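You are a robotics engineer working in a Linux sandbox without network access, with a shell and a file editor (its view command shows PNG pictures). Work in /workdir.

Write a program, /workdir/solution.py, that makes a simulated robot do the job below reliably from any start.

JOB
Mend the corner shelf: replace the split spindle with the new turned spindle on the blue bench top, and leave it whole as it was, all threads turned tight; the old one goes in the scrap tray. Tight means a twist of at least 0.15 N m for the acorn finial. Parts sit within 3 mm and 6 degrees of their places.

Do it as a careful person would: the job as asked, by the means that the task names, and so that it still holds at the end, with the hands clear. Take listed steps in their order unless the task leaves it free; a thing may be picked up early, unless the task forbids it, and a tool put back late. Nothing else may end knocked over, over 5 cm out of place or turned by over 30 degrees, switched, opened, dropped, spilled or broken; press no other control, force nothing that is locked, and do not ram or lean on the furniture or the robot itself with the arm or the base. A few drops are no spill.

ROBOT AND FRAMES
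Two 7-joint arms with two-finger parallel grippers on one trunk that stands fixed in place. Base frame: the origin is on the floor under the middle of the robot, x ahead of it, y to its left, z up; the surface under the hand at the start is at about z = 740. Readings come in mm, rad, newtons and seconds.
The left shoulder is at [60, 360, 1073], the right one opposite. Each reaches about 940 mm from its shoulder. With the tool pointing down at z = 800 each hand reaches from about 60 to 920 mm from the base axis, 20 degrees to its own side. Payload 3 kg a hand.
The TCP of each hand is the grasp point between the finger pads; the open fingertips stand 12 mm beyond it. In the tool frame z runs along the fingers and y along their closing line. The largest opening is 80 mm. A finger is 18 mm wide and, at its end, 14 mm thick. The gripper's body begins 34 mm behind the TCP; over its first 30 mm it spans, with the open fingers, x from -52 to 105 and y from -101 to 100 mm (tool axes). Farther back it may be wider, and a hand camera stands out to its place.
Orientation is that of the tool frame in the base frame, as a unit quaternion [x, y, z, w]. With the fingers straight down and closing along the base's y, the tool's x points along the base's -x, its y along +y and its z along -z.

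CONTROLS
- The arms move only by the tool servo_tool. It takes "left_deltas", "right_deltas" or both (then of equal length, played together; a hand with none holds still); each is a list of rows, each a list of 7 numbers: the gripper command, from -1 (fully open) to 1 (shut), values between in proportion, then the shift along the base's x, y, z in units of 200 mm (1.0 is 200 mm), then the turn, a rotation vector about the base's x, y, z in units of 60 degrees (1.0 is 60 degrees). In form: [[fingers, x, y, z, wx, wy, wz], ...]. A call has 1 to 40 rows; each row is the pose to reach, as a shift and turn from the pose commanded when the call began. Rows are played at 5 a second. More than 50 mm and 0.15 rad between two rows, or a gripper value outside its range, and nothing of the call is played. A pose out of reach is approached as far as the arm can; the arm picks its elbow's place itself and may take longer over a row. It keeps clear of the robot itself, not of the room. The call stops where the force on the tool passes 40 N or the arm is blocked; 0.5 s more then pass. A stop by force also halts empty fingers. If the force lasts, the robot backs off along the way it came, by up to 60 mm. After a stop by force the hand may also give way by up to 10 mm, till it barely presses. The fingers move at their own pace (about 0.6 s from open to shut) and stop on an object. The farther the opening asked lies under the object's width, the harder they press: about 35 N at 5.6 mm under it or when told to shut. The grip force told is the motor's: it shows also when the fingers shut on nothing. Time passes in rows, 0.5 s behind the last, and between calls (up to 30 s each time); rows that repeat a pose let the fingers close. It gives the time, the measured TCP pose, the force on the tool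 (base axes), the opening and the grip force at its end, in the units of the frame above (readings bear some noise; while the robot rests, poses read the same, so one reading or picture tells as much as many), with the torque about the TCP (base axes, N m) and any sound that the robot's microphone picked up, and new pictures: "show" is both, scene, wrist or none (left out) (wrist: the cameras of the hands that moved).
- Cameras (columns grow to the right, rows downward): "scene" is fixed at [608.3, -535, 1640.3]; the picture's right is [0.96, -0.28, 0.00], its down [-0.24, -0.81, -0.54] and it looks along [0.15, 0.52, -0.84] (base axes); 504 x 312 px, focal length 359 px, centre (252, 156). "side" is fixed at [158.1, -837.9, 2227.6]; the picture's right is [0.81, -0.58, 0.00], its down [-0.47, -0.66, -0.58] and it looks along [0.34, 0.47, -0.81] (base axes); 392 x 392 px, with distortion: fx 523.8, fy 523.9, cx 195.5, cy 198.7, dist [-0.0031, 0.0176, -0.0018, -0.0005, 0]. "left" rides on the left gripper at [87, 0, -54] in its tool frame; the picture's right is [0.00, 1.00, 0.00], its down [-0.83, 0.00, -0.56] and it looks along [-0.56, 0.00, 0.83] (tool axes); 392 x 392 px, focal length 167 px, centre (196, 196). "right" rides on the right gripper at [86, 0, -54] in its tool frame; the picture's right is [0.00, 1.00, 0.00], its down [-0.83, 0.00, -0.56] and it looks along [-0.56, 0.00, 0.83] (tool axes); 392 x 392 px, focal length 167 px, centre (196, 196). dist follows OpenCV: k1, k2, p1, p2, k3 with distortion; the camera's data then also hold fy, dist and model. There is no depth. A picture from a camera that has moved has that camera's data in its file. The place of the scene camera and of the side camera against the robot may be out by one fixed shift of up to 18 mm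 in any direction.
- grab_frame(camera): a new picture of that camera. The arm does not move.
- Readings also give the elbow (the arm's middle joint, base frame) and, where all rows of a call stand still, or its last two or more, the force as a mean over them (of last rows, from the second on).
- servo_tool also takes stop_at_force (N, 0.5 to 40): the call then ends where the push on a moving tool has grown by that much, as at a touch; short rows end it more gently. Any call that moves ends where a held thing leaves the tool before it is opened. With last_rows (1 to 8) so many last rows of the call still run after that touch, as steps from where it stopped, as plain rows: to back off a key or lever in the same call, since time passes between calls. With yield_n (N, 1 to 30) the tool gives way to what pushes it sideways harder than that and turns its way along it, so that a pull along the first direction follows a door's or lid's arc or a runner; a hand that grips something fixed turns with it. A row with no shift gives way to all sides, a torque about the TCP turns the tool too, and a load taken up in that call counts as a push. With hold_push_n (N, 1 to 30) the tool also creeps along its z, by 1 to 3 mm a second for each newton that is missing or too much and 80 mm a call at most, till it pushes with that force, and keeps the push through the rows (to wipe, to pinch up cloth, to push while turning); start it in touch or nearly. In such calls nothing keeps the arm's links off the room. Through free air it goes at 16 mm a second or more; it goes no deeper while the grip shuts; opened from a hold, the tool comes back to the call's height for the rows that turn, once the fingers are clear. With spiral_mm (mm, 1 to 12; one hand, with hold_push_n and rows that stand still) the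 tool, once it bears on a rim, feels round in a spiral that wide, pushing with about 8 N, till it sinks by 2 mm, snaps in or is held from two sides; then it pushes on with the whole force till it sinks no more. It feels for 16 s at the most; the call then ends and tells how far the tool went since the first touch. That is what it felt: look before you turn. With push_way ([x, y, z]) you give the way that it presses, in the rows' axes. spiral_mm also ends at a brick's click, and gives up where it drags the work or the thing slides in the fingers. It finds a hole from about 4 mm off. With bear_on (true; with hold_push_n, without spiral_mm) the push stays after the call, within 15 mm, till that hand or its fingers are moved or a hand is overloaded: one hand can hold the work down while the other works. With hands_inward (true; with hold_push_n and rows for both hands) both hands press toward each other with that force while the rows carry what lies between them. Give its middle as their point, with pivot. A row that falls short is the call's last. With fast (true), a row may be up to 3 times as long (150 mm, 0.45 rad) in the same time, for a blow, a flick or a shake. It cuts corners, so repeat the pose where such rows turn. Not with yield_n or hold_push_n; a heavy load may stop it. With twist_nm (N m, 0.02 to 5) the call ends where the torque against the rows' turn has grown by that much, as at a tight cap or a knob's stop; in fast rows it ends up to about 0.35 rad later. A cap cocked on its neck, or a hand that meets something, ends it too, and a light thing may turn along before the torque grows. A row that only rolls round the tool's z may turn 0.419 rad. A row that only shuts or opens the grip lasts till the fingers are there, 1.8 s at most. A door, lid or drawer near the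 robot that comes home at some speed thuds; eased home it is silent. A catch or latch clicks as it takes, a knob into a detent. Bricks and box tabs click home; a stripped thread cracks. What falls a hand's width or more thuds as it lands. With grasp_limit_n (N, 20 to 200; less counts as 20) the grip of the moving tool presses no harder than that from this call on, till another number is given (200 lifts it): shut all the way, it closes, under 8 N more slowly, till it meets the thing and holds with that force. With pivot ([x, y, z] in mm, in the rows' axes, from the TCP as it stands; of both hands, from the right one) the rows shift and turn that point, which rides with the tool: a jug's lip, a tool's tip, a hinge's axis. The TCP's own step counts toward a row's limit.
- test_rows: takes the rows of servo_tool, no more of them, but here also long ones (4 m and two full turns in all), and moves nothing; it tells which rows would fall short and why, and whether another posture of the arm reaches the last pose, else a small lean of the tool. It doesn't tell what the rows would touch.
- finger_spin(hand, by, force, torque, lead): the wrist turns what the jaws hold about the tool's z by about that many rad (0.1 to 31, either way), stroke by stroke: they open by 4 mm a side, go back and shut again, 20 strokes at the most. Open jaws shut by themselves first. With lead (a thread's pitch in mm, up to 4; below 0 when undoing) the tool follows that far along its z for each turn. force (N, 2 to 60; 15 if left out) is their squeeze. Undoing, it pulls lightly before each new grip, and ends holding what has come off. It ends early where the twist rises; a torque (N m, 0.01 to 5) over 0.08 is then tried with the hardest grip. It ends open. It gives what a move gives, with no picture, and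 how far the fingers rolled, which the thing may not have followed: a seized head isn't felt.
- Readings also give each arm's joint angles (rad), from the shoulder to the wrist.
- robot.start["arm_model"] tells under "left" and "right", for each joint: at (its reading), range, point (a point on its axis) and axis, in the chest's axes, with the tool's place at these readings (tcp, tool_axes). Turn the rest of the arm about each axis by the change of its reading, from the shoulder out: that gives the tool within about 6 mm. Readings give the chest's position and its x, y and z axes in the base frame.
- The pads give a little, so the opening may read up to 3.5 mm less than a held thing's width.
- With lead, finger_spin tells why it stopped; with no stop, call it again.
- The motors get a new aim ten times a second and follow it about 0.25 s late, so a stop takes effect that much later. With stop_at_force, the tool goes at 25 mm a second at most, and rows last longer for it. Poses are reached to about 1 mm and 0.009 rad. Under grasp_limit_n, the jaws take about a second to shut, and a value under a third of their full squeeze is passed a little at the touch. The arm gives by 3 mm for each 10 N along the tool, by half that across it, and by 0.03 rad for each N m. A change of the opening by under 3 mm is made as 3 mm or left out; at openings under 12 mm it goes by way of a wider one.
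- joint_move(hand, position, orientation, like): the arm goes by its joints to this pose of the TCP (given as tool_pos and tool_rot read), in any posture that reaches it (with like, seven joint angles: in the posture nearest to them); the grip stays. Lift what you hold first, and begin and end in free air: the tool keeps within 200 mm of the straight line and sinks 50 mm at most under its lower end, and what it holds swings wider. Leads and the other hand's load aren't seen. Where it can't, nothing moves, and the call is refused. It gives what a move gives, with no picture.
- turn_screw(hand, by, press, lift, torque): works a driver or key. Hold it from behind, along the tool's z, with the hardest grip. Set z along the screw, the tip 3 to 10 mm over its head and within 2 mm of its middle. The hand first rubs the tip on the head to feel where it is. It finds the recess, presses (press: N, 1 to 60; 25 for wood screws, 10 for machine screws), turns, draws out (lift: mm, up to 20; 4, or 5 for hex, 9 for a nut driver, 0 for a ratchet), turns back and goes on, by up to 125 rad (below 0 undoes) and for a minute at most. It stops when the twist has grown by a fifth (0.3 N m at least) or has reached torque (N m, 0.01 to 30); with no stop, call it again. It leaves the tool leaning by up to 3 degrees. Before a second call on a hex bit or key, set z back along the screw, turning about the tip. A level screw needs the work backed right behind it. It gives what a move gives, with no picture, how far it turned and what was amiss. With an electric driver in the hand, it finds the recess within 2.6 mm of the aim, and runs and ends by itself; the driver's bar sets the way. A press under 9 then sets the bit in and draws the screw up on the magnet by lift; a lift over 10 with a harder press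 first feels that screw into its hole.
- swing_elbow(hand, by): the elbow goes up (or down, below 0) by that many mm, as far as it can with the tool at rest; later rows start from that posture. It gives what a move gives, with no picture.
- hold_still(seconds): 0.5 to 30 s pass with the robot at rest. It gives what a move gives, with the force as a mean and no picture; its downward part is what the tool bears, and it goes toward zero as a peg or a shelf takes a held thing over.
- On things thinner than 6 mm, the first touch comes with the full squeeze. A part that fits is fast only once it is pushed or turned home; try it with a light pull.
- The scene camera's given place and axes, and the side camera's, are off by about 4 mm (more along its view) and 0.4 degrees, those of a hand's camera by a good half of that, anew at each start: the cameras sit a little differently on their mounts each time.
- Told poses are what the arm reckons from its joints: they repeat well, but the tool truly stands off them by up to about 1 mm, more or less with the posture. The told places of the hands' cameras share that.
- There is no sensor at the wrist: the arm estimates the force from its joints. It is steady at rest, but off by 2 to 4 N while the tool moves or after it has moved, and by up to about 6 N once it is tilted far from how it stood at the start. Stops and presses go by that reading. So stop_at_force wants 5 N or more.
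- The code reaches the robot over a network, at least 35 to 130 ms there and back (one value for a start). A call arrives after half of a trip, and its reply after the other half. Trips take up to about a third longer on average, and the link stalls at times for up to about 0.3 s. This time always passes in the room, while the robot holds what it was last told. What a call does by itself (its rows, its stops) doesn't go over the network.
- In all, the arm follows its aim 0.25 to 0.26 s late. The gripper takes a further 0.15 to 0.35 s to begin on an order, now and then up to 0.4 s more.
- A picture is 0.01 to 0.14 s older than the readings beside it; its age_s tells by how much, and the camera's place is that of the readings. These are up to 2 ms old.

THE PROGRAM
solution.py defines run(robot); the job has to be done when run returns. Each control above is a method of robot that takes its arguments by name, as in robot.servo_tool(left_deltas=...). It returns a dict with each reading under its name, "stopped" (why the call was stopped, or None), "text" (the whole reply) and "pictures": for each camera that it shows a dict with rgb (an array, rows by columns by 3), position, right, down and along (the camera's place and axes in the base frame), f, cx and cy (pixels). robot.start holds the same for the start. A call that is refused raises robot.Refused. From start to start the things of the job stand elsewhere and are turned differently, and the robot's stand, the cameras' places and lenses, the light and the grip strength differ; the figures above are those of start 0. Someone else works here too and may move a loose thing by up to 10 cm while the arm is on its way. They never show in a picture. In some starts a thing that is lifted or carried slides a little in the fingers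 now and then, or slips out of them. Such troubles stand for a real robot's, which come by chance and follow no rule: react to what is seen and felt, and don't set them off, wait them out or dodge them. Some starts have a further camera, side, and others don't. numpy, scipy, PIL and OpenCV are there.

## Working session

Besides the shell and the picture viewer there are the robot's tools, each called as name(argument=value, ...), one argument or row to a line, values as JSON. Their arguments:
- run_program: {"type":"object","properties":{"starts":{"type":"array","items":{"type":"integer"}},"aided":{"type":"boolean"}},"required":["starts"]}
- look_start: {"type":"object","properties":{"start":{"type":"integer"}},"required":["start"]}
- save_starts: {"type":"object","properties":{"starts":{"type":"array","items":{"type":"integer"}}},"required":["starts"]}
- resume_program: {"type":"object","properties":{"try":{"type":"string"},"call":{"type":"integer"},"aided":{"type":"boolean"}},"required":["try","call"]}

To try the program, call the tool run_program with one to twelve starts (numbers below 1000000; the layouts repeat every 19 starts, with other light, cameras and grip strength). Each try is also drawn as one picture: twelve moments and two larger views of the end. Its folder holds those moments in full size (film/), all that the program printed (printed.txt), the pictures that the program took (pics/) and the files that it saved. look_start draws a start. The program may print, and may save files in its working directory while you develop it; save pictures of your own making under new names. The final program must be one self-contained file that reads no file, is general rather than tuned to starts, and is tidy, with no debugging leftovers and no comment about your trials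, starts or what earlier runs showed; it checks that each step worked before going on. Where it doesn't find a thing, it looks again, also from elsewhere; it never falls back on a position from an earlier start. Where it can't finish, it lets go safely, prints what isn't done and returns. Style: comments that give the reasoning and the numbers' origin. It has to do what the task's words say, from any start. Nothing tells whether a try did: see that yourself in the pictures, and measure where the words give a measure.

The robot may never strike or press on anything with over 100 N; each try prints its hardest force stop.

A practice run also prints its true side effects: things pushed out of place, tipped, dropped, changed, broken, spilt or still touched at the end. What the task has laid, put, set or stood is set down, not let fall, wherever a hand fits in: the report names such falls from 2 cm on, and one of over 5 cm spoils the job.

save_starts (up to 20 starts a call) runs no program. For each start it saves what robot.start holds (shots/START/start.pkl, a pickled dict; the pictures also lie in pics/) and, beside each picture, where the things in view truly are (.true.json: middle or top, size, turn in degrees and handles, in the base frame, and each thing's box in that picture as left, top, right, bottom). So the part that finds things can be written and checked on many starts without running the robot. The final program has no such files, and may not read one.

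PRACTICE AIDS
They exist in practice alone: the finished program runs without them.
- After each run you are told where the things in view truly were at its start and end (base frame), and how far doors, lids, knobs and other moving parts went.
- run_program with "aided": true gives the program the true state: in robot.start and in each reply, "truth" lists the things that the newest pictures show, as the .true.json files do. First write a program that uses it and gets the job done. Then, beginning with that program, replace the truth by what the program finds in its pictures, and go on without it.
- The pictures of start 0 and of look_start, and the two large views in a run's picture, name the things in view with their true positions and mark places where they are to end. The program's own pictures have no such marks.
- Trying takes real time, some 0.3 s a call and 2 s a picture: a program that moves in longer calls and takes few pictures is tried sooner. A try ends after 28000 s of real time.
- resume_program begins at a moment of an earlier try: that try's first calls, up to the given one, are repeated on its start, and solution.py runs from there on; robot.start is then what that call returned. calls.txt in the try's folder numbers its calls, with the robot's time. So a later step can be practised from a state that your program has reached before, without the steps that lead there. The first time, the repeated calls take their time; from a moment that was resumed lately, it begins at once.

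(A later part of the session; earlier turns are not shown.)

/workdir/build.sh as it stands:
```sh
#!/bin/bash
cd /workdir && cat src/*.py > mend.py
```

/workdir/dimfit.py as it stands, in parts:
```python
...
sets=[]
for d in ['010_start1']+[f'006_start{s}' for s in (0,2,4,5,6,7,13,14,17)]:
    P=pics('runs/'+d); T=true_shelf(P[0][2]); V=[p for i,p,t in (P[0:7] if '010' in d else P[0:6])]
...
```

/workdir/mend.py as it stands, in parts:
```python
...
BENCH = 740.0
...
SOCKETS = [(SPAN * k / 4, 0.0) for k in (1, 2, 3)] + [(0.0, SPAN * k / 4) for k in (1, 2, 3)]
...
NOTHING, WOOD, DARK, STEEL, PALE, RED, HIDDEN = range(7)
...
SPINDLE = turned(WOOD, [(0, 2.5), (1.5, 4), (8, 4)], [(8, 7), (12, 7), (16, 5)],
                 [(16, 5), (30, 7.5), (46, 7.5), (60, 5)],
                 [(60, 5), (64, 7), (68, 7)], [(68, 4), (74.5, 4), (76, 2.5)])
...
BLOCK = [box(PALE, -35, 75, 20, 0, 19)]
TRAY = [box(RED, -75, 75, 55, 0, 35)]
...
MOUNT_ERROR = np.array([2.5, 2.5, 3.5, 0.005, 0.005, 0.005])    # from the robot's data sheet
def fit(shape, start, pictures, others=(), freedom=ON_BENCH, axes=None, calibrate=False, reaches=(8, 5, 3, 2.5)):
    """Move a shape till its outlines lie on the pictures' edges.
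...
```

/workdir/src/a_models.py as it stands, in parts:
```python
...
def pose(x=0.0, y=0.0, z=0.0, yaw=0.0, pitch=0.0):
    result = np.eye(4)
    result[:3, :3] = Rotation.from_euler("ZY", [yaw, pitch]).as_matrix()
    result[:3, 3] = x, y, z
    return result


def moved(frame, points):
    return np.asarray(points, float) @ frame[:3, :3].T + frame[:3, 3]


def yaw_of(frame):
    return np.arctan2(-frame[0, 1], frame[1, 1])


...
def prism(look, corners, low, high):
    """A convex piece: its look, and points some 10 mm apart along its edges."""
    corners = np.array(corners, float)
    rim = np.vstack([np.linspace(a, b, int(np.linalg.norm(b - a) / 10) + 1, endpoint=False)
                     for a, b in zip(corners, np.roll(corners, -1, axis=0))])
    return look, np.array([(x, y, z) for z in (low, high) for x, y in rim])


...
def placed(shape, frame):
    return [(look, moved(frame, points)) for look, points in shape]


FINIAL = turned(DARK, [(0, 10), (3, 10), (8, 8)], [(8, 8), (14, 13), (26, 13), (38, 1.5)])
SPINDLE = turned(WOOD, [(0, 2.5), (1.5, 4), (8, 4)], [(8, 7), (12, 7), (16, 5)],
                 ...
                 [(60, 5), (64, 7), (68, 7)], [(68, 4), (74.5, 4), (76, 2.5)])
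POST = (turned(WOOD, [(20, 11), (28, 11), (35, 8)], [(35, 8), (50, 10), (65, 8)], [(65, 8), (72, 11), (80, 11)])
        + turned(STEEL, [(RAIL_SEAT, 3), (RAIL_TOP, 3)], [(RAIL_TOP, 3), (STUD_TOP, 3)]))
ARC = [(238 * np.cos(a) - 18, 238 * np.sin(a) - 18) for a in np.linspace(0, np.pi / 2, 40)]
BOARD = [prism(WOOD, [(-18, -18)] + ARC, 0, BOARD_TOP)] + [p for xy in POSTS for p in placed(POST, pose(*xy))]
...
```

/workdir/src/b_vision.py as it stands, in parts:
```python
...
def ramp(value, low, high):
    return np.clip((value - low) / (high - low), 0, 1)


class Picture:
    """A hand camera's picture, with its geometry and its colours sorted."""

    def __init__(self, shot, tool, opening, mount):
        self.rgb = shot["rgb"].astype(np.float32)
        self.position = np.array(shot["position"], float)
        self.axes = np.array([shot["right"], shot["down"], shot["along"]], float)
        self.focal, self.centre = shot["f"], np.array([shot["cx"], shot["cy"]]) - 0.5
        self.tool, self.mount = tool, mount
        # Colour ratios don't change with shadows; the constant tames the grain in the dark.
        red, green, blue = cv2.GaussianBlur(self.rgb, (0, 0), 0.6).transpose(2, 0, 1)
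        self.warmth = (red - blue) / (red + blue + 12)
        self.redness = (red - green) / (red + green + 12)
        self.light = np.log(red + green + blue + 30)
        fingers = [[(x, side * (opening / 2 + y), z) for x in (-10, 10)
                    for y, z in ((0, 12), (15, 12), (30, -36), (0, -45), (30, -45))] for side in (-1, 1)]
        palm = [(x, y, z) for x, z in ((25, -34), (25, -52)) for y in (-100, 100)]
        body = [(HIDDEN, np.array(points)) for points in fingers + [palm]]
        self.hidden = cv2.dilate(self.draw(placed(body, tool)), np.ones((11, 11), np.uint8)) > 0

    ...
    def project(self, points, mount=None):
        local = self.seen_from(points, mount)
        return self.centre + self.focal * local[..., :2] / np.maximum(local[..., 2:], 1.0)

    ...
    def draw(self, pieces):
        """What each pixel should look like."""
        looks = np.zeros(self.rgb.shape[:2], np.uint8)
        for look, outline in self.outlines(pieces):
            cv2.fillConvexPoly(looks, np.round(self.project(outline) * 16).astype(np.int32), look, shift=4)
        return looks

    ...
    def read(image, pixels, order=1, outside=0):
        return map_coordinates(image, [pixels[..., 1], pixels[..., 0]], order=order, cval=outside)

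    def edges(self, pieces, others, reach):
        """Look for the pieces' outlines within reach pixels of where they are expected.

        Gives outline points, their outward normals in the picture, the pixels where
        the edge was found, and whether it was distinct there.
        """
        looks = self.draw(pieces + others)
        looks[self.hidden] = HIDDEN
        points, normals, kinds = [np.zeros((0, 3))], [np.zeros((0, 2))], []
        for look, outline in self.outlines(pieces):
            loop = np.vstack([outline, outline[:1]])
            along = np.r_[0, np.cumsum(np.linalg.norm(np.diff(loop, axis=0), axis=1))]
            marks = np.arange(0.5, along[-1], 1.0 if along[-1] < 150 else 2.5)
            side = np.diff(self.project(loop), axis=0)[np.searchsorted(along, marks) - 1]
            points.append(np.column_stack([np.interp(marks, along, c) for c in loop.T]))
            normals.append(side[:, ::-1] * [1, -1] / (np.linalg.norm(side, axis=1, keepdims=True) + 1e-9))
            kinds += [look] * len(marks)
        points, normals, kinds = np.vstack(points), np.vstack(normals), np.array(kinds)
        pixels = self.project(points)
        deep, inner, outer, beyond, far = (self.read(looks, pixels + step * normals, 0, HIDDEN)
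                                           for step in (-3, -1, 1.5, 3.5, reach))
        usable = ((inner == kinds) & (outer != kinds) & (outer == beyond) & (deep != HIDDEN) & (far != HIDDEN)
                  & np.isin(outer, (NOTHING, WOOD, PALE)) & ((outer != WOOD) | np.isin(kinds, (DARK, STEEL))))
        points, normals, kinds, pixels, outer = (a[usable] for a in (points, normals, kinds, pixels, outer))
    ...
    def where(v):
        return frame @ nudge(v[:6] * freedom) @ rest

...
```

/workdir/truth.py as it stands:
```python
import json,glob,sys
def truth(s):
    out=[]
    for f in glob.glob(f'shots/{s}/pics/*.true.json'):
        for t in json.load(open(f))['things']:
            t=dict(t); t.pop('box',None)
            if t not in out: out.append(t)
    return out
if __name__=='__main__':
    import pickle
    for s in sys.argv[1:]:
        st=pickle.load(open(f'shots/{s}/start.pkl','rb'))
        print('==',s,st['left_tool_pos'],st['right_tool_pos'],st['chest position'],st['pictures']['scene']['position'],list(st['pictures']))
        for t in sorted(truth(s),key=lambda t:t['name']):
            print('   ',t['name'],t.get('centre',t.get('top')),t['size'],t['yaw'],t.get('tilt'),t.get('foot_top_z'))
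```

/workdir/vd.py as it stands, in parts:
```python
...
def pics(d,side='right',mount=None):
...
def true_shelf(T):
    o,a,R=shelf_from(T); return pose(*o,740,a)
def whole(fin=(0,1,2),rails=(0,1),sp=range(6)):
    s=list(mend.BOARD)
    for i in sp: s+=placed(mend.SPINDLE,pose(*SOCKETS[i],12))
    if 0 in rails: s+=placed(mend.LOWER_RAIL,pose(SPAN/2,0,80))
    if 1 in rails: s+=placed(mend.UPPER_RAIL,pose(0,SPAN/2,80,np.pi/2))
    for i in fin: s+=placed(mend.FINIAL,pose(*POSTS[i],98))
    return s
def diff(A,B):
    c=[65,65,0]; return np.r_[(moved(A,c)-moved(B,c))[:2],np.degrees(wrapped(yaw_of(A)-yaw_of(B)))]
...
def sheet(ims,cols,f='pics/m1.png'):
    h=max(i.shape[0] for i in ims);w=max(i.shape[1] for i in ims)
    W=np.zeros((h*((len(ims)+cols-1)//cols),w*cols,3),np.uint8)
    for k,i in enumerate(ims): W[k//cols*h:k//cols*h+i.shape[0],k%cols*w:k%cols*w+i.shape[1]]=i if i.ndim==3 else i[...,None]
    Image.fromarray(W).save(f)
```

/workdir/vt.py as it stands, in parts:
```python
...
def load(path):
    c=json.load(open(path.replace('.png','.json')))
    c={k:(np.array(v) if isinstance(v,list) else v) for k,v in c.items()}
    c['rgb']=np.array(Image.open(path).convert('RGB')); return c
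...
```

View /workdir/pics/m1.png

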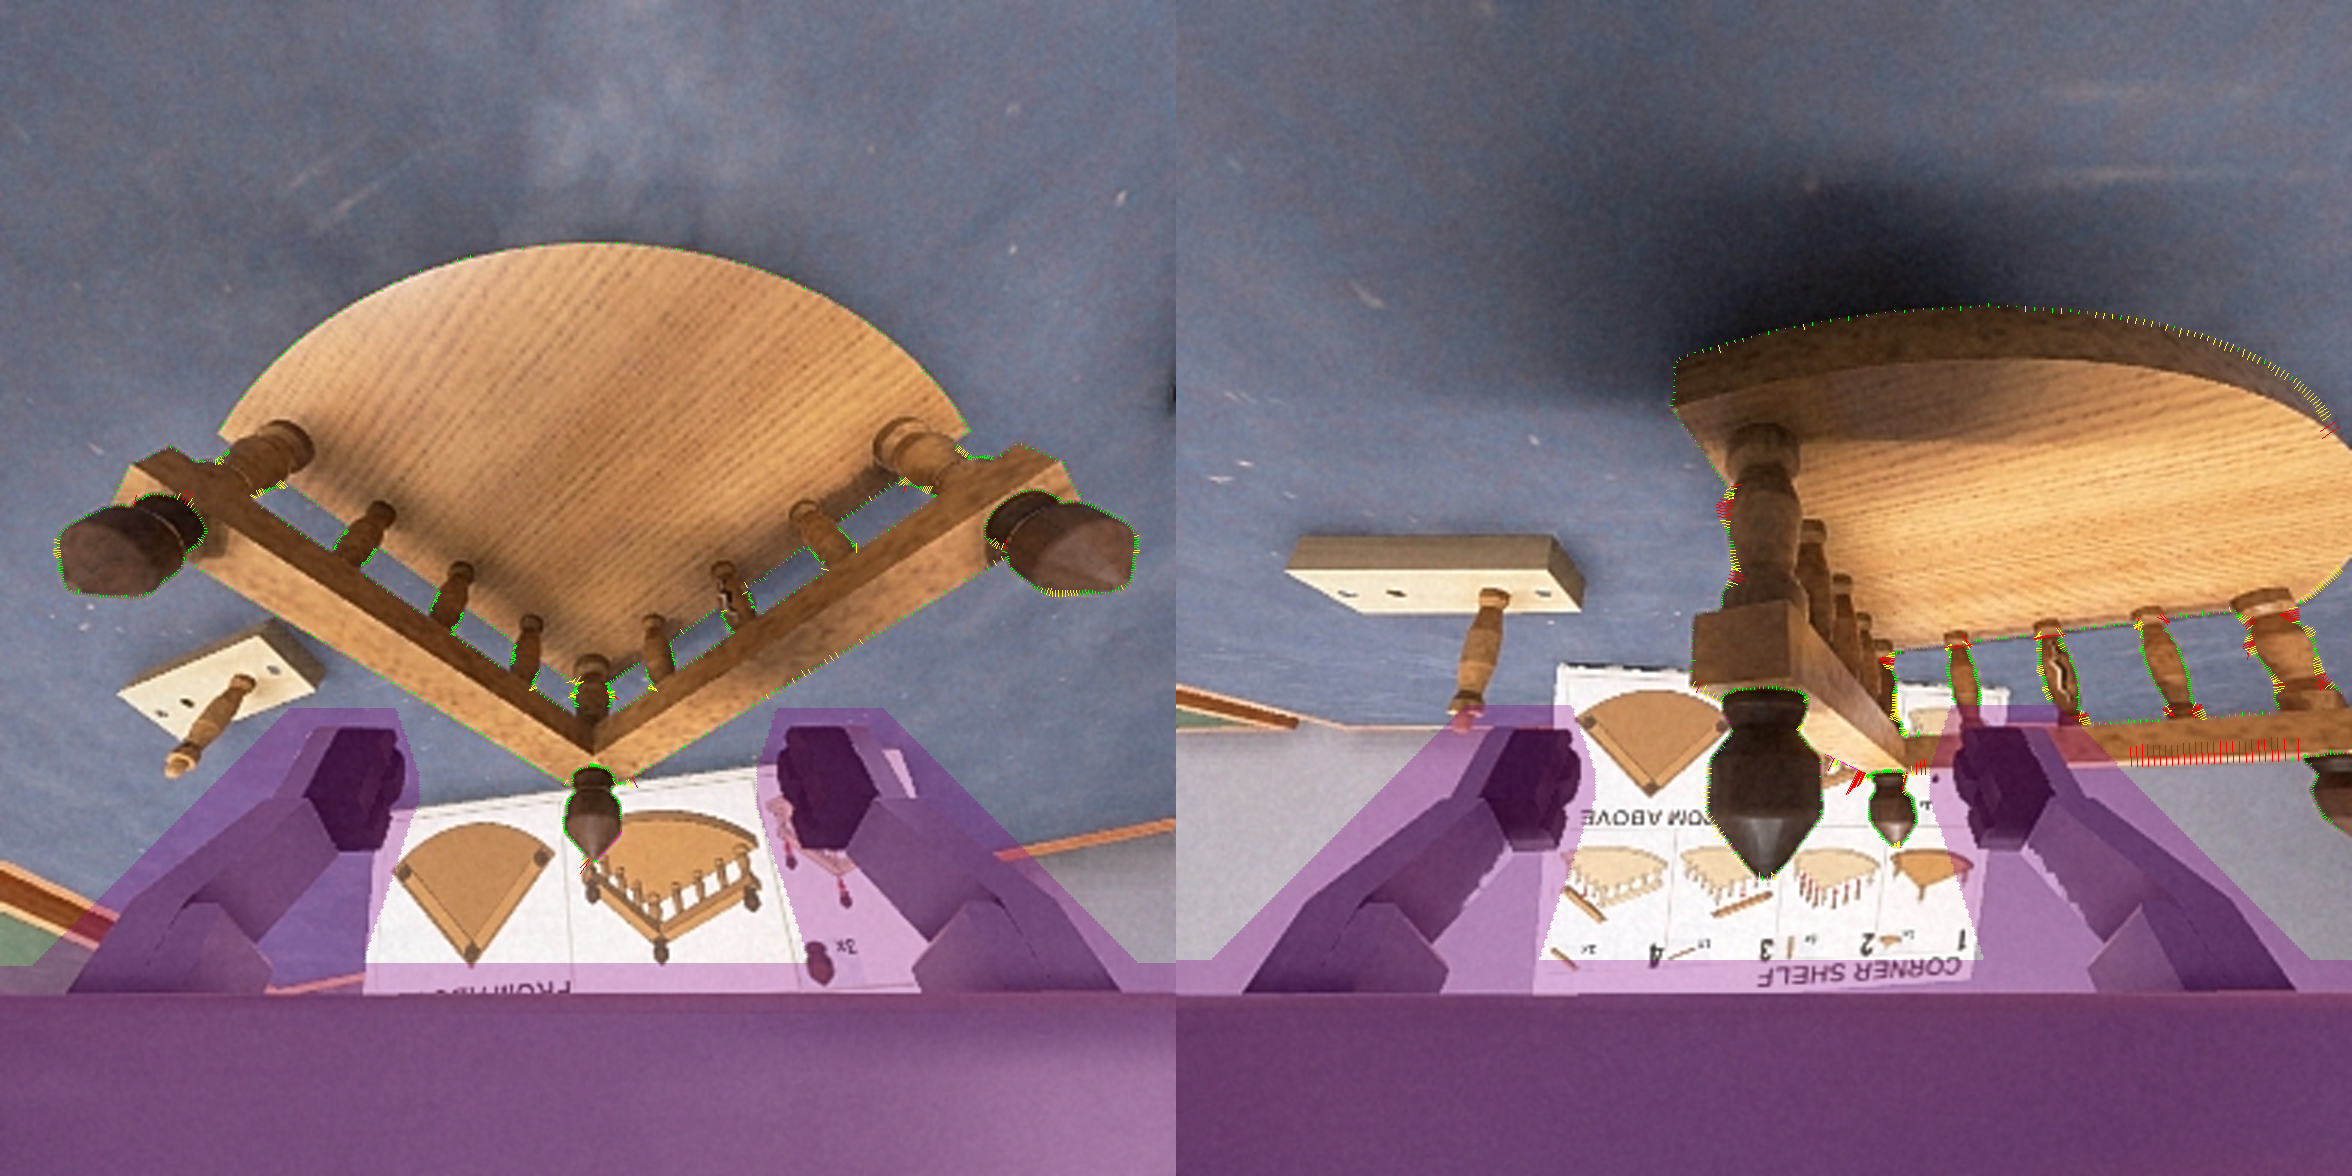

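```bash
cd /workdir && python3 - <<'EOF'
import re
s=open('src/a_models.py').read()
s=s.replace("[(0, 10), (3, 10), (8, 8)], [(8, 8), (14, 13), (26, 13), (38, 1.5)]","[(0, 10.2), (2.5, 10.2), (7.5, 7.7)], [(7.5, 7.7), (13.5, 12.6), (25, 12.6), (38, 1.7)]")
s=s.replace("238 * np.cos(a) - 18, 238 *","240 * np.cos(a) - 18, 240 *")
s=s.replace("[(20, 11), (28, 11), (35, 8)], [(35, 8), (50, 10), (65, 8)], [(65, 8), (72, 11), (80, 11)])","[(20, 11), (29, 11), (34, 8)], [(34, 8), (50, 11), (66, 8)], [(66, 8), (71, 11), (80, 11)])")
open('src/a_models.py','w').write(s)
EOF
./build.sh; cat > t3.py <<'EOF'
from vd import *
for d in ['010_start1']+[f'006_start{s}' for s in (0,2,4,5,6,7,13,14,17)]:
    P=pics('runs/'+d); T=true_shelf(P[0][2]); V=[p for i,p,t in (P[0:7] if '010' in d else P[0:6])]
    S,m=fit(whole(),T,V,calibrate=True)
    E=[(p,*p.edges(placed(whole(),S),[],3)) for p in V]
    def res(v):
        out=[]
        for p,X,N,F,G in E:
            X=moved(S@pose(v[0],v[1],v[2],v[3]/100)@np.linalg.inv(S),X[G]); q=(p.project(X,v[4:10]*MOUNT_ERROR)-p.centre)
            q=q*(1+v[10]/100+v[11]/100*(q**2).sum(1,keepdims=True)/167**2)
            out.append(((q+p.centre-F[G])*N[G]).sum(1)+v[12])
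        return np.concatenate(out)
    r=least_squares(res,np.r_[0,0,0,0,V[0].mount/MOUNT_ERROR,0,0,0],loss='cauchy',f_scale=.5); v=r.x
    print(d,round(m,2),V[0].mount[:3],'| pose',v[:4],v[4:10]*MOUNT_ERROR*[1,1,1,1e3,1e3,1e3],v[10:],np.median(np.abs(r.fun)).round(2))
EOF
python3 t3.py
```

```text
010_start1 0.95 [0.5  0.17 2.15] | pose [-0.12  0.15  0.83 -0.12] [ 0.3  -0.46  2.4   4.25  0.09  0.2 ] [-0.12 -0.18 -0.01] 0.2
006_start0 0.9 [-1.29 -2.64  2.6 ] | pose [-0.02 -0.09 30.81  0.02] [ -1.34 -19.92  28.15  -0.42  -0.37   6.8 ] [-0.11 -0.1   0.23] 0.21
006_start2 0.92 [1.14 1.65 2.66] | pose [ 0.02  0.09 17.8  -0.05] [ 1.12 -8.34 17.05 -3.99 -0.98 -0.14] [-0.11 -0.02 -0.11] 0.22
006_start4 0.95 [-1.45 -1.03  0.72] | pose [ 0.02  0.03  0.85 -0.03] [-1.58 -1.55  1.05 -2.78  0.43  1.83] [-0.29  0.15 -0.01] 0.17
006_start5 0.95 [1.15 0.36 3.86] | pose [ 0.09  0.   23.12 -0.01] [  1.11 -12.53  22.58  -0.05   0.04  -0.3 ] [-0.17  0.07 -0.2 ] 0.23
006_start6 0.95 [ 0.27 -1.26  3.56] | pose [-0.13  0.24 35.89 -0.17] [  0.11 -21.31  32.38  -3.52  -1.53  -0.62] [-0.43 -0.15  0.  ] 0.17
006_start7 0.98 [0.55 1.72 2.42] | pose [ 0.06  0.04 64.7  -0.01] [  0.07 -34.38  55.94  -0.3   -4.73  -3.86] [ 0.24 -0.17 -0.22] 0.3
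006_start13 0.96 [-0.03 -0.6   4.18] | pose [ 0.    0.07 28.85 -0.01] [ -0.04 -16.63  27.97  -1.14   3.    -3.85] [-0.12  0.09 -0.02] 0.16
006_start14 0.9 [-1.77  2.31  3.12] | pose [ 0.11 -0.06 45.    0.1 ] [ -1.47 -22.97  40.43   2.65  -1.47   4.01] [ 0.04  0.11 -0.05] 0.18
006_start17 0.95 [ 2.84 -1.56  3.56] | pose [ 0.02 -0.01 50.07 -0.  ] [  2.42 -29.77  44.85   3.72   0.15  -0.9 ] [-0.13  0.14  0.03] 0.15
```

```bash
cd /workdir && python3 - <<'EOF'
s=open('src/b_vision.py').read()
s=s.replace('''        fingers = [[''','''        # The bench is blue to grey (warmth under 0.05), wood 0.2 to 0.5, the tray's redness about 0.5.
        cool = 1 - ramp(self.warmth, 0.05, 0.12)
        self.red = ramp(self.redness, 0.28, 0.38) * ramp(blue / (green + 5), 0.6, 0.75)
        self.wood = (1 - cool) * (1 - self.red)
        self.paper = cool * ramp(self.light - np.median(self.light[:240][cool[:240] >= cool[:240].max() / 2]), 0.45, 0.55)
        self.bench = cool - self.paper
        fingers = [[''')
s=s.replace('''    def edges(self''','''    def from_above(self, image, xs, ys, z):
        """An image spread on the level z, indexed by x and y; 0 where it isn't seen."""
        grid = np.stack(np.meshgrid(xs, ys, [z], indexing="ij"), axis=-1)[:, :, 0]
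        return self.read(image * ~self.hidden, self.project(grid))

    def edges(self''')
s+='''def search(shape, picture, centre, radius, others=(), yaws=np.radians(np.arange(0, 360, 5))):
    """Where on the bench, near centre, the shape's colour fills it and bare bench surrounds it.

    Gives the best pose and its score, from 0 to 1.
    """
    chance = np.random.default_rng(0)
    sizes = np.array([np.sum(np.ptp(points, axis=0) ** 2) for _, points in shape])
    inside = [chance.dirichlet([0.7] * 3) @ chance.choice(shape[k][1], 3)
              for k in chance.choice(len(shape), 160, p=sizes / sizes.sum())]
    plan = np.vstack([points[:, :2] for _, points in shape])
    plan = np.vstack([plan + 10 * np.array([np.cos(a), np.sin(a)]) for a in np.arange(8) * np.pi / 4])
    around = prism(NOTHING, cv2.convexHull(plan.astype(np.float32))[:, 0], 12, 18)[1]
    around = around[np.linspace(0, len(around) - 1, 60).astype(int)]

    step = 4.0 if radius > 200 else 2.5
    pad = int(np.linalg.norm(plan, axis=1).max() / step) + 2
    count = 2 * int(radius / step) + 1
    xs, ys = (c + step * (np.arange(count + 2 * pad) - count // 2 - pad) for c in centre[:2])
    taken = cv2.dilate(picture.draw(others), np.ones((3, 3), np.uint8)) > 0
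    own = (picture.red if shape[0][0] == RED else picture.wood) * ~taken
    tests = []
    for points, image in ((np.array(inside), own), (around, np.maximum(picture.bench, 0.7 * taken))):
        levels = np.round(points[:, 2] / 6).astype(int)
        layers = {k: picture.from_above(image, xs, ys, BENCH + 6 * k).astype(np.float32) for k in set(levels)}
        tests.append((points, [layers[k] for k in levels]))
    best = None, -1.0
    for yaw in yaws:
        score = 1.0
        for points, layers in tests:
            cells = np.round(moved(pose(yaw=yaw), points)[:, :2] / step).astype(int) + pad
            score = score * sum(layer[i:i + count, j:j + count] for layer, (i, j) in zip(layers, cells)) / len(cells)
        i, j = np.unravel_index(score.argmax(), score.shape)
        if score[i, j] > best[1]:
            best = pose(xs[i + pad], ys[j + pad], BENCH, yaw), score[i, j]
    return best


def blemish(picture, spindle, others):
    """How sharply light and dark alternate across a spindle's belly, or None if it isn't in view."""
    towards = picture.position - spindle[:3, 3]
    angles = np.arctan2(towards[1], towards[0]) + np.linspace(-0.65, 0.65, 9)
    points = spindle[:3, 3] + [[(7 * np.cos(a), 7 * np.sin(a), z) for a in angles] for z in range(24, 53, 2)]
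    pixels = picture.project(points)
    covered = picture.read((picture.hidden | (picture.draw(others) > 0)).astype(np.uint8), pixels, 0, 1).any(1)
    if covered.mean() > 0.4 or np.hypot(*towards[:2]) < 0.5 * towards[2]:
        return None
    light = picture.read(np.log(picture.rgb.sum(2) + 30), pixels[~covered])
    # A sound spindle only shades off evenly to its sides.
    shading = np.polyval(np.polyfit(angles, light.mean(0), 1), angles)
    return np.std(light - shading)


'''
open('src/b_vision.py','w').write(s)
EOF
./build.sh; cat > t4.py <<'EOF'
from vd import *
import pickle,time
from truth import truth
st=pickle.load(open('shots/0/start.pkl','rb'))
for s in ('left','right'): 
    a=st['arm_model'][s]; print(s,type(a), a['joints'][-1] if 'joints' in a else a)
STOCK=BLOCK+placed(SPINDLE,pose(z=11)); ims=[]
for s in range(19):
    st=pickle.load(open(f'shots/{s}/start.pkl','rb')); TT=truth(s); T=true_shelf(TT); out=f'{s:2} '
    for side in ('right','left'):
        H=np.eye(4); H[:3,:3]=Rotation.from_quat(st[side+'_tool_rot']).as_matrix(); H[:3,3]=st[side+'_tool_pos']
        p=Picture(st['pictures'][side],H,80,np.zeros(6)); t0=time.time()
        S,sc=search(whole(),p,(620,-80),420); S2,m=fit(whole(),S,[p])
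        out+=f'| {diff(S,T).round(0)} {sc:.2f} {m:.2f} '
        if side=='right':
            B,sc=search(STOCK,p,(620,-250),350,placed(whole(),S2)); B,m=fit(STOCK,B,[p],placed(whole(),S2))
            b=[t for t in TT if t['name'].startswith('turned') and t['centre'][2]==789]
            out+=f"B {(B[:2,3]-(b[0]['centre'][:2] if b else 0)).round(0)} {sc:.2f} {m:.2f}"
            g=np.arange(100,1100,4.),np.arange(-900,500,4.)
            ims.append((np.dstack([p.from_above(i,*g,740) for i in (p.wood*.7+p.red,p.paper+p.wood*.5,p.bench)])*255).clip(0,255).astype(np.uint8))
        else:
            B,sc=search(TRAY,p,(620,200),350,placed(whole(),T)); B,m=fit(TRAY,B,[p],placed(whole(),T))
            b=[t for t in TT if t['name'].startswith('scrap') and 'centre' in t][0]
            out+=f"T {(B[:2,3]-b['centre'][:2]).round(0)} {(np.degrees(yaw_of(B))-b['yaw']+90)%180-90:.0f} {sc:.2f} {m:.2f}"
    print(out,round(time.time()-t0,1))
sheet(ims,5)
for d in ['010_start1']+[f'006_start{s}' for s in (0,2,4,5,6,7,13,14,17)]:
    P=pics('runs/'+d); T=true_shelf(P[0][2]); V=[p for i,p,t in (P[1:6] if '010' in d else P[2:6])]
    S,m=fit(whole(),T,V,calibrate=True); top=[q for q in placed(whole(),S) if q[1][:,2].min()>815]
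    print(d,[[round(float(b),2) for p in V if (b:=blemish(p,S@pose(*xy,12),top)) is not None] for xy in SOCKETS])
EOF
python3 t4.py
```

```text
left <class 'dict'> {'at': [0.33807, 0.10873, 0.07959, 1.93225, -0.0096, 1.10078, 0.42115], 'range': [[-2.86234, 2.86234], [-1.72788, 1.72788], [-2.86234, 2.86234], [0.10472, 3.03687], [-2.86234, 2.86234], [-0.57596, 3.12414], [-3.64774, 2.07694]], 'point': [[60.0, 360.0, 0.0], [60.0, 360.0, 0.0], [92.4, 348.6, 314.1], [167.3, 315.3, 305.2], [514.1, 160.7, 204.9], [514.1, 160.7, 204.9], [594.5, 124.7, 97.9]], 'axis': [[0.0, 0.0, -1.0], [0.3317, 0.9434, 0.0], [-0.1024, 0.036, -0.9941], [0.4051, 0.9142, -0.0086], [-0.8136, 0.3648, 0.4527], [0.4091, 0.9125, -0.0001], [-0.0001, 0.0001, 1.0]], 'slides': [False, False, False, False, False, False, False], 'tcp': [594.5, 124.7, -2.1], 'tool_axes': [[-1.0, 0.0004, -0.0001], [0.0004, 1.0, -0.0001], [0.0001, -0.0001, -1.0]]}
right <class 'dict'> {'at': [0.06021, -0.21014, 0.08011, 2.21622, 0.01868, 1.13499, 0.13038], 'range': [[-2.86234, 2.86234], [-1.72788, 1.72788], [-2.86234, 2.86234], [0.10472, 3.03687], [-2.86234, 2.86234], [-0.57596, 3.12414], [-3.64774, 2.07694]], 'point': [[60.0, -360.0, 0.0], [60.0, -360.0, 0.0], [-5.8, -364.0, 309.0], [74.1, -352.5, 326.2], [453.5, -301.1, 238.9], [453.5, -301.1, 238.9], [540.8, -289.6, 131.9]], 'axis': [[0.0, 0.0, 1.0], [-0.0601, 0.9982, 0.0], [-0.2083, -0.0125, 0.978], [-0.138, 0.9903, -0.0167], [0.8988, 0.1182, -0.4222], [-0.1302, 0.9915, 0.0002], [0.0, 0.0002, -1.0]], 'slides': [False, False, False, False, False, False, False], 'tcp': [540.8, -289.6, 31.9], 'tool_axes': [[-1.0, -0.0002, 0.0001], [-0.0002, 1.0, 0.0002], [0.0, 0.0002, -1.0]]}
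 0 | [-2. -3. -1.] 0.71 0.89 B [-32. -58.] 0.69 0.18| [-19.  -4.   9.] 0.57 0.88 T [-25. -24.] -90 0.64 0.41 0.8
 1 | [-3.  4. -1.] 0.88 0.96 B [-3.  3.] 0.78 0.85| [ -23.   41. -141.] 0.61 0.19 T [1. 3.] -0 0.73 0.71 0.9
 2 | [ 12. -20.   1.] 0.59 0.89 B [6. 2.] 0.71 0.80| [ 2. -3. -4.] 0.67 0.99 T [ 5. -0.] -0 0.62 0.70 0.8
 3 | [-3. -5.  2.] 0.61 0.65 B [-25.  19.] 0.63 0.39| [ 1.  6. -3.] 0.79 0.80 T [3. 2.] -0 0.67 0.48 0.9
 4 | [-2. -3. -0.] 0.57 0.93 B [-1. -1.] 0.66 0.68| [ 6.  5. -0.] 0.55 0.73 T [ 26. -18.] -88 0.68 0.30 0.8
 5 | [ 1.  1. -2.] 0.70 0.85 B [2. 1.] 0.74 0.75| [ -51.   61. -162.] 0.54 0.13 T [-1.  3.] 0 0.43 0.75 0.8
 6 | [-0. -3.  1.] 0.60 0.82 B [-27.  13.] 0.68 0.24| [-20.   5.   1.] 0.66 0.99 T [3. 6.] 0 0.69 0.86 0.8Traceback (most recent call last):
  File "/workdir/t4.py", line 23, in <module>
    b=[t for t in TT if t['name'].startswith('scrap') and 'centre' in t][0]
      ~~~~~~~~~~~~~~~~~~~~~~~~~~~~~~~~~~~~~~~~~~~~~~~~~~~~~~~~~~~~~~~~~~^^^
IndexError: list index out of range
```

View /workdir/pics/m1.png

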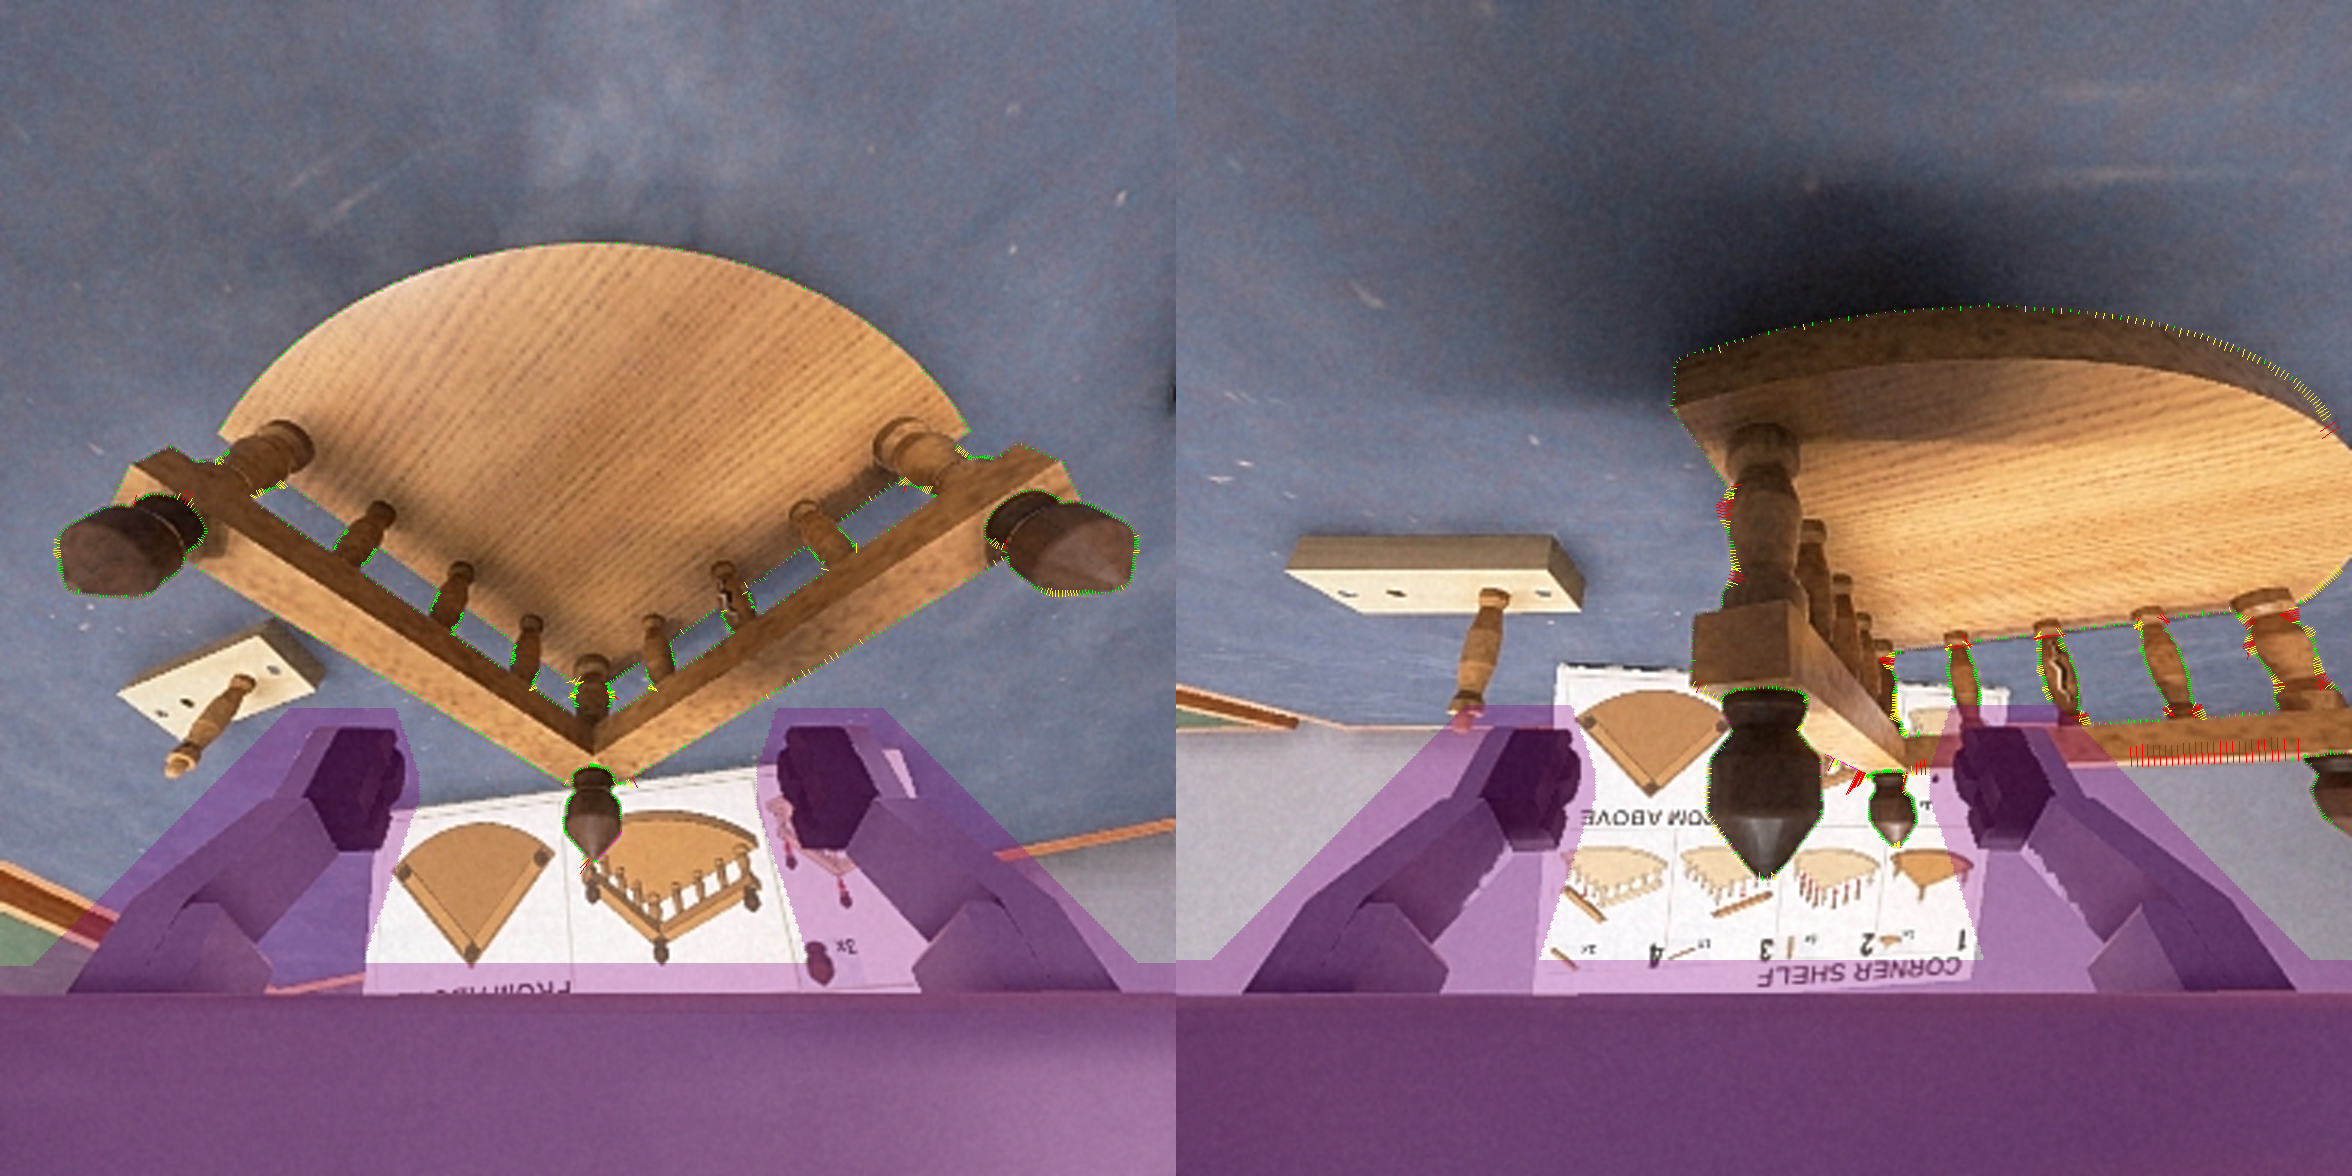

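```bash
cd /workdir && python3 - <<'EOF'
s=open('src/b_vision.py').read()
a=s.index('    chance = np.random'); b=s.index('    best = None, -1.0')
s=s[:a]+'''    chance = np.random.default_rng(0)
    sizes = np.array([np.linalg.norm(np.ptp(points, axis=0)) ** 1.5 for _, points in shape])
    inside = np.array([points.mean(0) + np.sqrt(chance.uniform(0.1, 0.9)) * (chance.choice(points) - points.mean(0))
                       for _, points in (shape[k] for k in chance.choice(len(shape), 240, p=sizes / sizes.sum()))])
    corners = np.vstack([points for _, points in shape])
    plan = np.vstack([corners[:, :2] + 8 * np.array([np.cos(a), np.sin(a)]) for a in np.arange(8) * np.pi / 4])
    loop = cv2.convexHull(plan.astype(np.float32))[:, 0]
    around = np.pad(spaced(loop, cv2.arcLength(loop, True) / 50)[0], ((0, 0), (0, 1)))

    step = 4.0 if radius > 200 else 2.5
    pad = int(np.linalg.norm(plan, axis=1).max() / step) + 2
    count = 2 * int(radius / step) + 1
    xs, ys = (c + step * (np.arange(count + 2 * pad) - count // 2 - pad) for c in centre[:2])
    taken = cv2.dilate(picture.draw(others), np.ones((3, 3), np.uint8)) > 0
    own = (picture.red if shape[0][0] == RED else picture.wood) * ~taken
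    levels = np.round(inside[:, 2] / 5).astype(int)
    layers = {k: picture.from_above(own, xs, ys, BENCH + 5 * k) for k in set(levels)}
    # The bench shows beside a thing's foot on its near side, and beside its top on the far side.
    bare = np.max([picture.from_above(np.where(taken, np.float32(0.7), picture.bench), xs, ys, BENCH + z)
                   for z in np.linspace(0, corners[:, 2].max(), 4)], axis=0)
    tests = [(inside, [layers[k] for k in levels]), (around, [bare] * len(around))]
'''+s[b:]
s=s.replace('''            loop = np.vstack([outline, outline[:1]])
            along = np.r_[0, np.cumsum(np.linalg.norm(np.diff(loop, axis=0), axis=1))]
            marks = np.arange(0.5, along[-1], 1.0 if along[-1] < 150 else 2.5)
            side = np.diff(self.project(loop), axis=0)[np.searchsorted(along, marks) - 1]
            points.append(np.column_stack([np.interp(marks, along, c) for c in loop.T]))
''','''            marks, sides = spaced(outline, 1.0 if np.ptp(outline, axis=0).max() < 60 else 2.5)
            side = (self.project(np.roll(outline, -1, axis=0)) - self.project(outline))[sides]
            points.append(marks)
''')
s=s.replace('''class Picture:''','''def spaced(corners, gap):
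    """Points gap apart round a polygon, and the side that each lies on."""
    loop = np.vstack([corners, corners[:1]])
    along = np.r_[0, np.cumsum(np.linalg.norm(np.diff(loop, axis=0), axis=1))]
    marks = np.arange(gap / 2, along[-1], gap)
    return np.column_stack([np.interp(marks, along, c) for c in loop.T]), np.searchsorted(along, marks) - 1


class Picture:''')
open('src/b_vision.py','w').write(s)
s=open('t4.py').read()
s=s.replace("and 'centre' in t][0]","and 'centre' in t]+[{'centre':[0,0],'yaw':0}]; b=b[0]").replace("    a=st['arm_model'][s]; print","    a=st['arm_model'][s]; 0 and print")
open('t4.py','w').write(s)
EOF
./build.sh; python3 t4.py
```

```text
 0 | [-15.  -5.   4.] 0.81 0.89 B [-2. -0.] 1.00 0.75| [-56.  72. 169.] 0.71 0.16 T [-5. -4.] 0 0.95 0.82 1.0
 1 | [-7. -0. -1.] 1.00 0.96 B [-4.  3.] 1.00 0.84| [ -28.   39. -126.] 0.74 0.19 T [1. 3.] -0 0.88 0.72 1.1
 2 | [-8. -4.  1.] 0.81 0.88 B [6. 2.] 1.00 0.80| [-12.   8.   1.] 0.83 0.99 T [ 5. -0.] -0 0.78 0.72 1.0
 3 | [-3. -9.  2.] 0.97 0.65 B [3. 2.] 0.94 0.82| [-3.  7.  2.] 0.93 0.80 T [3. 2.] -0 0.91 0.52 1.0
 4 | [-62. -22. -95.] 0.63 0.52 B [-2. -1.] 0.99 0.80| [-10.   1.   5.] 0.78 0.74 T [4. 0.] 0 0.96 0.78 1.1
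 5 | [-52.  -0. 148.] 0.74 0.19 B [2. 1.] 0.98 0.76| [-7. 19.  8.] 0.59 0.90 T [-1.  3.] -0 0.46 0.75 1.0
 6 | [-16.  -7.   1.] 0.76 0.82 B [-0.  1.] 1.00 0.73| [-4. 21.  1.] 0.95 0.99 T [3. 6.] 0 0.72 0.86 1.0
 7 | [  52. -118. -154.] 0.47 0.11 B [-20. -76.] 0.74 0.21| [ -26.   10. -134.] 0.83 0.17 T [766. 135.] 85 0.87 0.79 1.0
 8 | [-37. -13. 158.] 0.62 0.07 B [-0. -3.] 1.00 0.70| [-9.  7. -2.] 0.74 0.95 T [ 3. -1.] 0 0.90 0.70 1.1
 9 | [-11.  -7.  -8.] 0.90 0.85 B [-3. -0.] 0.96 0.80| [-19.  49. 102.] 0.65 0.20 T [2. 0.] -0 0.89 0.53 1.1
10 | [-9. -7. -3.] 0.93 0.94 B [ 0. -3.] 0.99 0.84| [-9. 21. -3.] 0.70 0.98 T [778.  86.] 49 0.14 0.17 1.1
11 | [ -2. -11.  -5.] 0.88 0.68 B [1. 1.] 0.93 0.78| [   9.  129. -160.] 0.42 0.15 T [-1. -2.] -1 0.50 0.97 1.0
12 | [-11.   8.  -2.] 0.97 0.99 B [-5.  3.] 1.00 0.78| [   2.  100. -152.] 0.52 0.22 T [ 2. -1.] 0 0.90 0.45 1.1
13 | [-3. -4. -3.] 0.95 0.94 B [-1.  1.] 1.00 0.81| [ 1.  8. -3.] 0.68 0.88 T [ 1. -1.] -0 0.93 0.58 1.1
14 | [ -33.  -67. -134.] 0.74 0.15 B [ 1. -2.] 1.00 0.71| [ -39.    8. -144.] 0.73 0.35 T [-0.  2.] 0 0.89 0.69 1.2
15 | [-57.  -7. 146.] 0.67 0.19 B [-2.  1.] 0.97 0.80| [-8. -1.  1.] 0.78 0.97 T [ 3. -1.] 0 0.88 0.55 1.1
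16 | [-3. -3.  2.] 0.99 0.58 B [-2.  1.] 0.99 0.77| [   4.   60. -143.] 0.56 0.14 T [-1.  0.] 0 0.81 0.69 1.1
17 | [  41.  -93. -122.] 0.48 0.10 B [172. 348.] 0.60 0.22| [-4.  2. -2.] 0.97 0.97 T [650. 117.] 84 0.91 0.89 1.1
18 | [ 3.  0. -2.] 0.98 0.93 B [3. 2.] 0.80 0.71| [ 3. -4. -2.] 0.90 0.98 T [-2. -1.] 1 0.93 0.66 1.0
010_start1 [[0.12, 0.08, 0.1], [0.25, 0.23, 0.28], [0.06, 0.07, 0.08], [0.07, 0.08], [0.07, 0.07], [0.06, 0.07]]
006_start0 [[0.08, 0.06], [0.25, 0.22], [0.06, 0.07], [0.07, 0.04], [0.08, 0.09], [0.06, 0.09]]
006_start2 [[0.07, 0.07], [0.15, 0.15], [0.08, 0.07], [0.09, 0.07], [0.07, 0.08], [0.09, 0.1]]
006_start4 [[0.11, 0.11], [0.29, 0.32], [0.08, 0.09], [0.05, 0.08], [0.08, 0.1], [0.06, 0.07]]
006_start5 [[0.08, 0.07], [0.16, 0.16], [0.07, 0.06], [0.08, 0.09], [0.06, 0.05], [0.06, 0.06]]
006_start6 [[0.09, 0.08], [0.29, 0.27], [0.1, 0.07], [0.08, 0.08], [0.08, 0.1], [0.09, 0.15]]
006_start7 [[0.08, 0.07], [0.12, 0.12], [0.05, 0.05], [0.07, 0.1], [0.07, 0.08], [0.1, 0.07]]
006_start13 [[0.08, 0.08], [0.23, 0.2], [0.1, 0.08], [0.04, 0.1], [0.06, 0.07], [0.06, 0.07]]
006_start14 [[0.13, 0.07], [0.22, 0.21], [0.08, 0.08], [0.07, 0.12], [0.06, 0.1], [0.07, 0.07]]
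006_start17 [[0.07], [0.31], [0.06, 0.06], [0.06, 0.05], [0.07], [0.08]]
```

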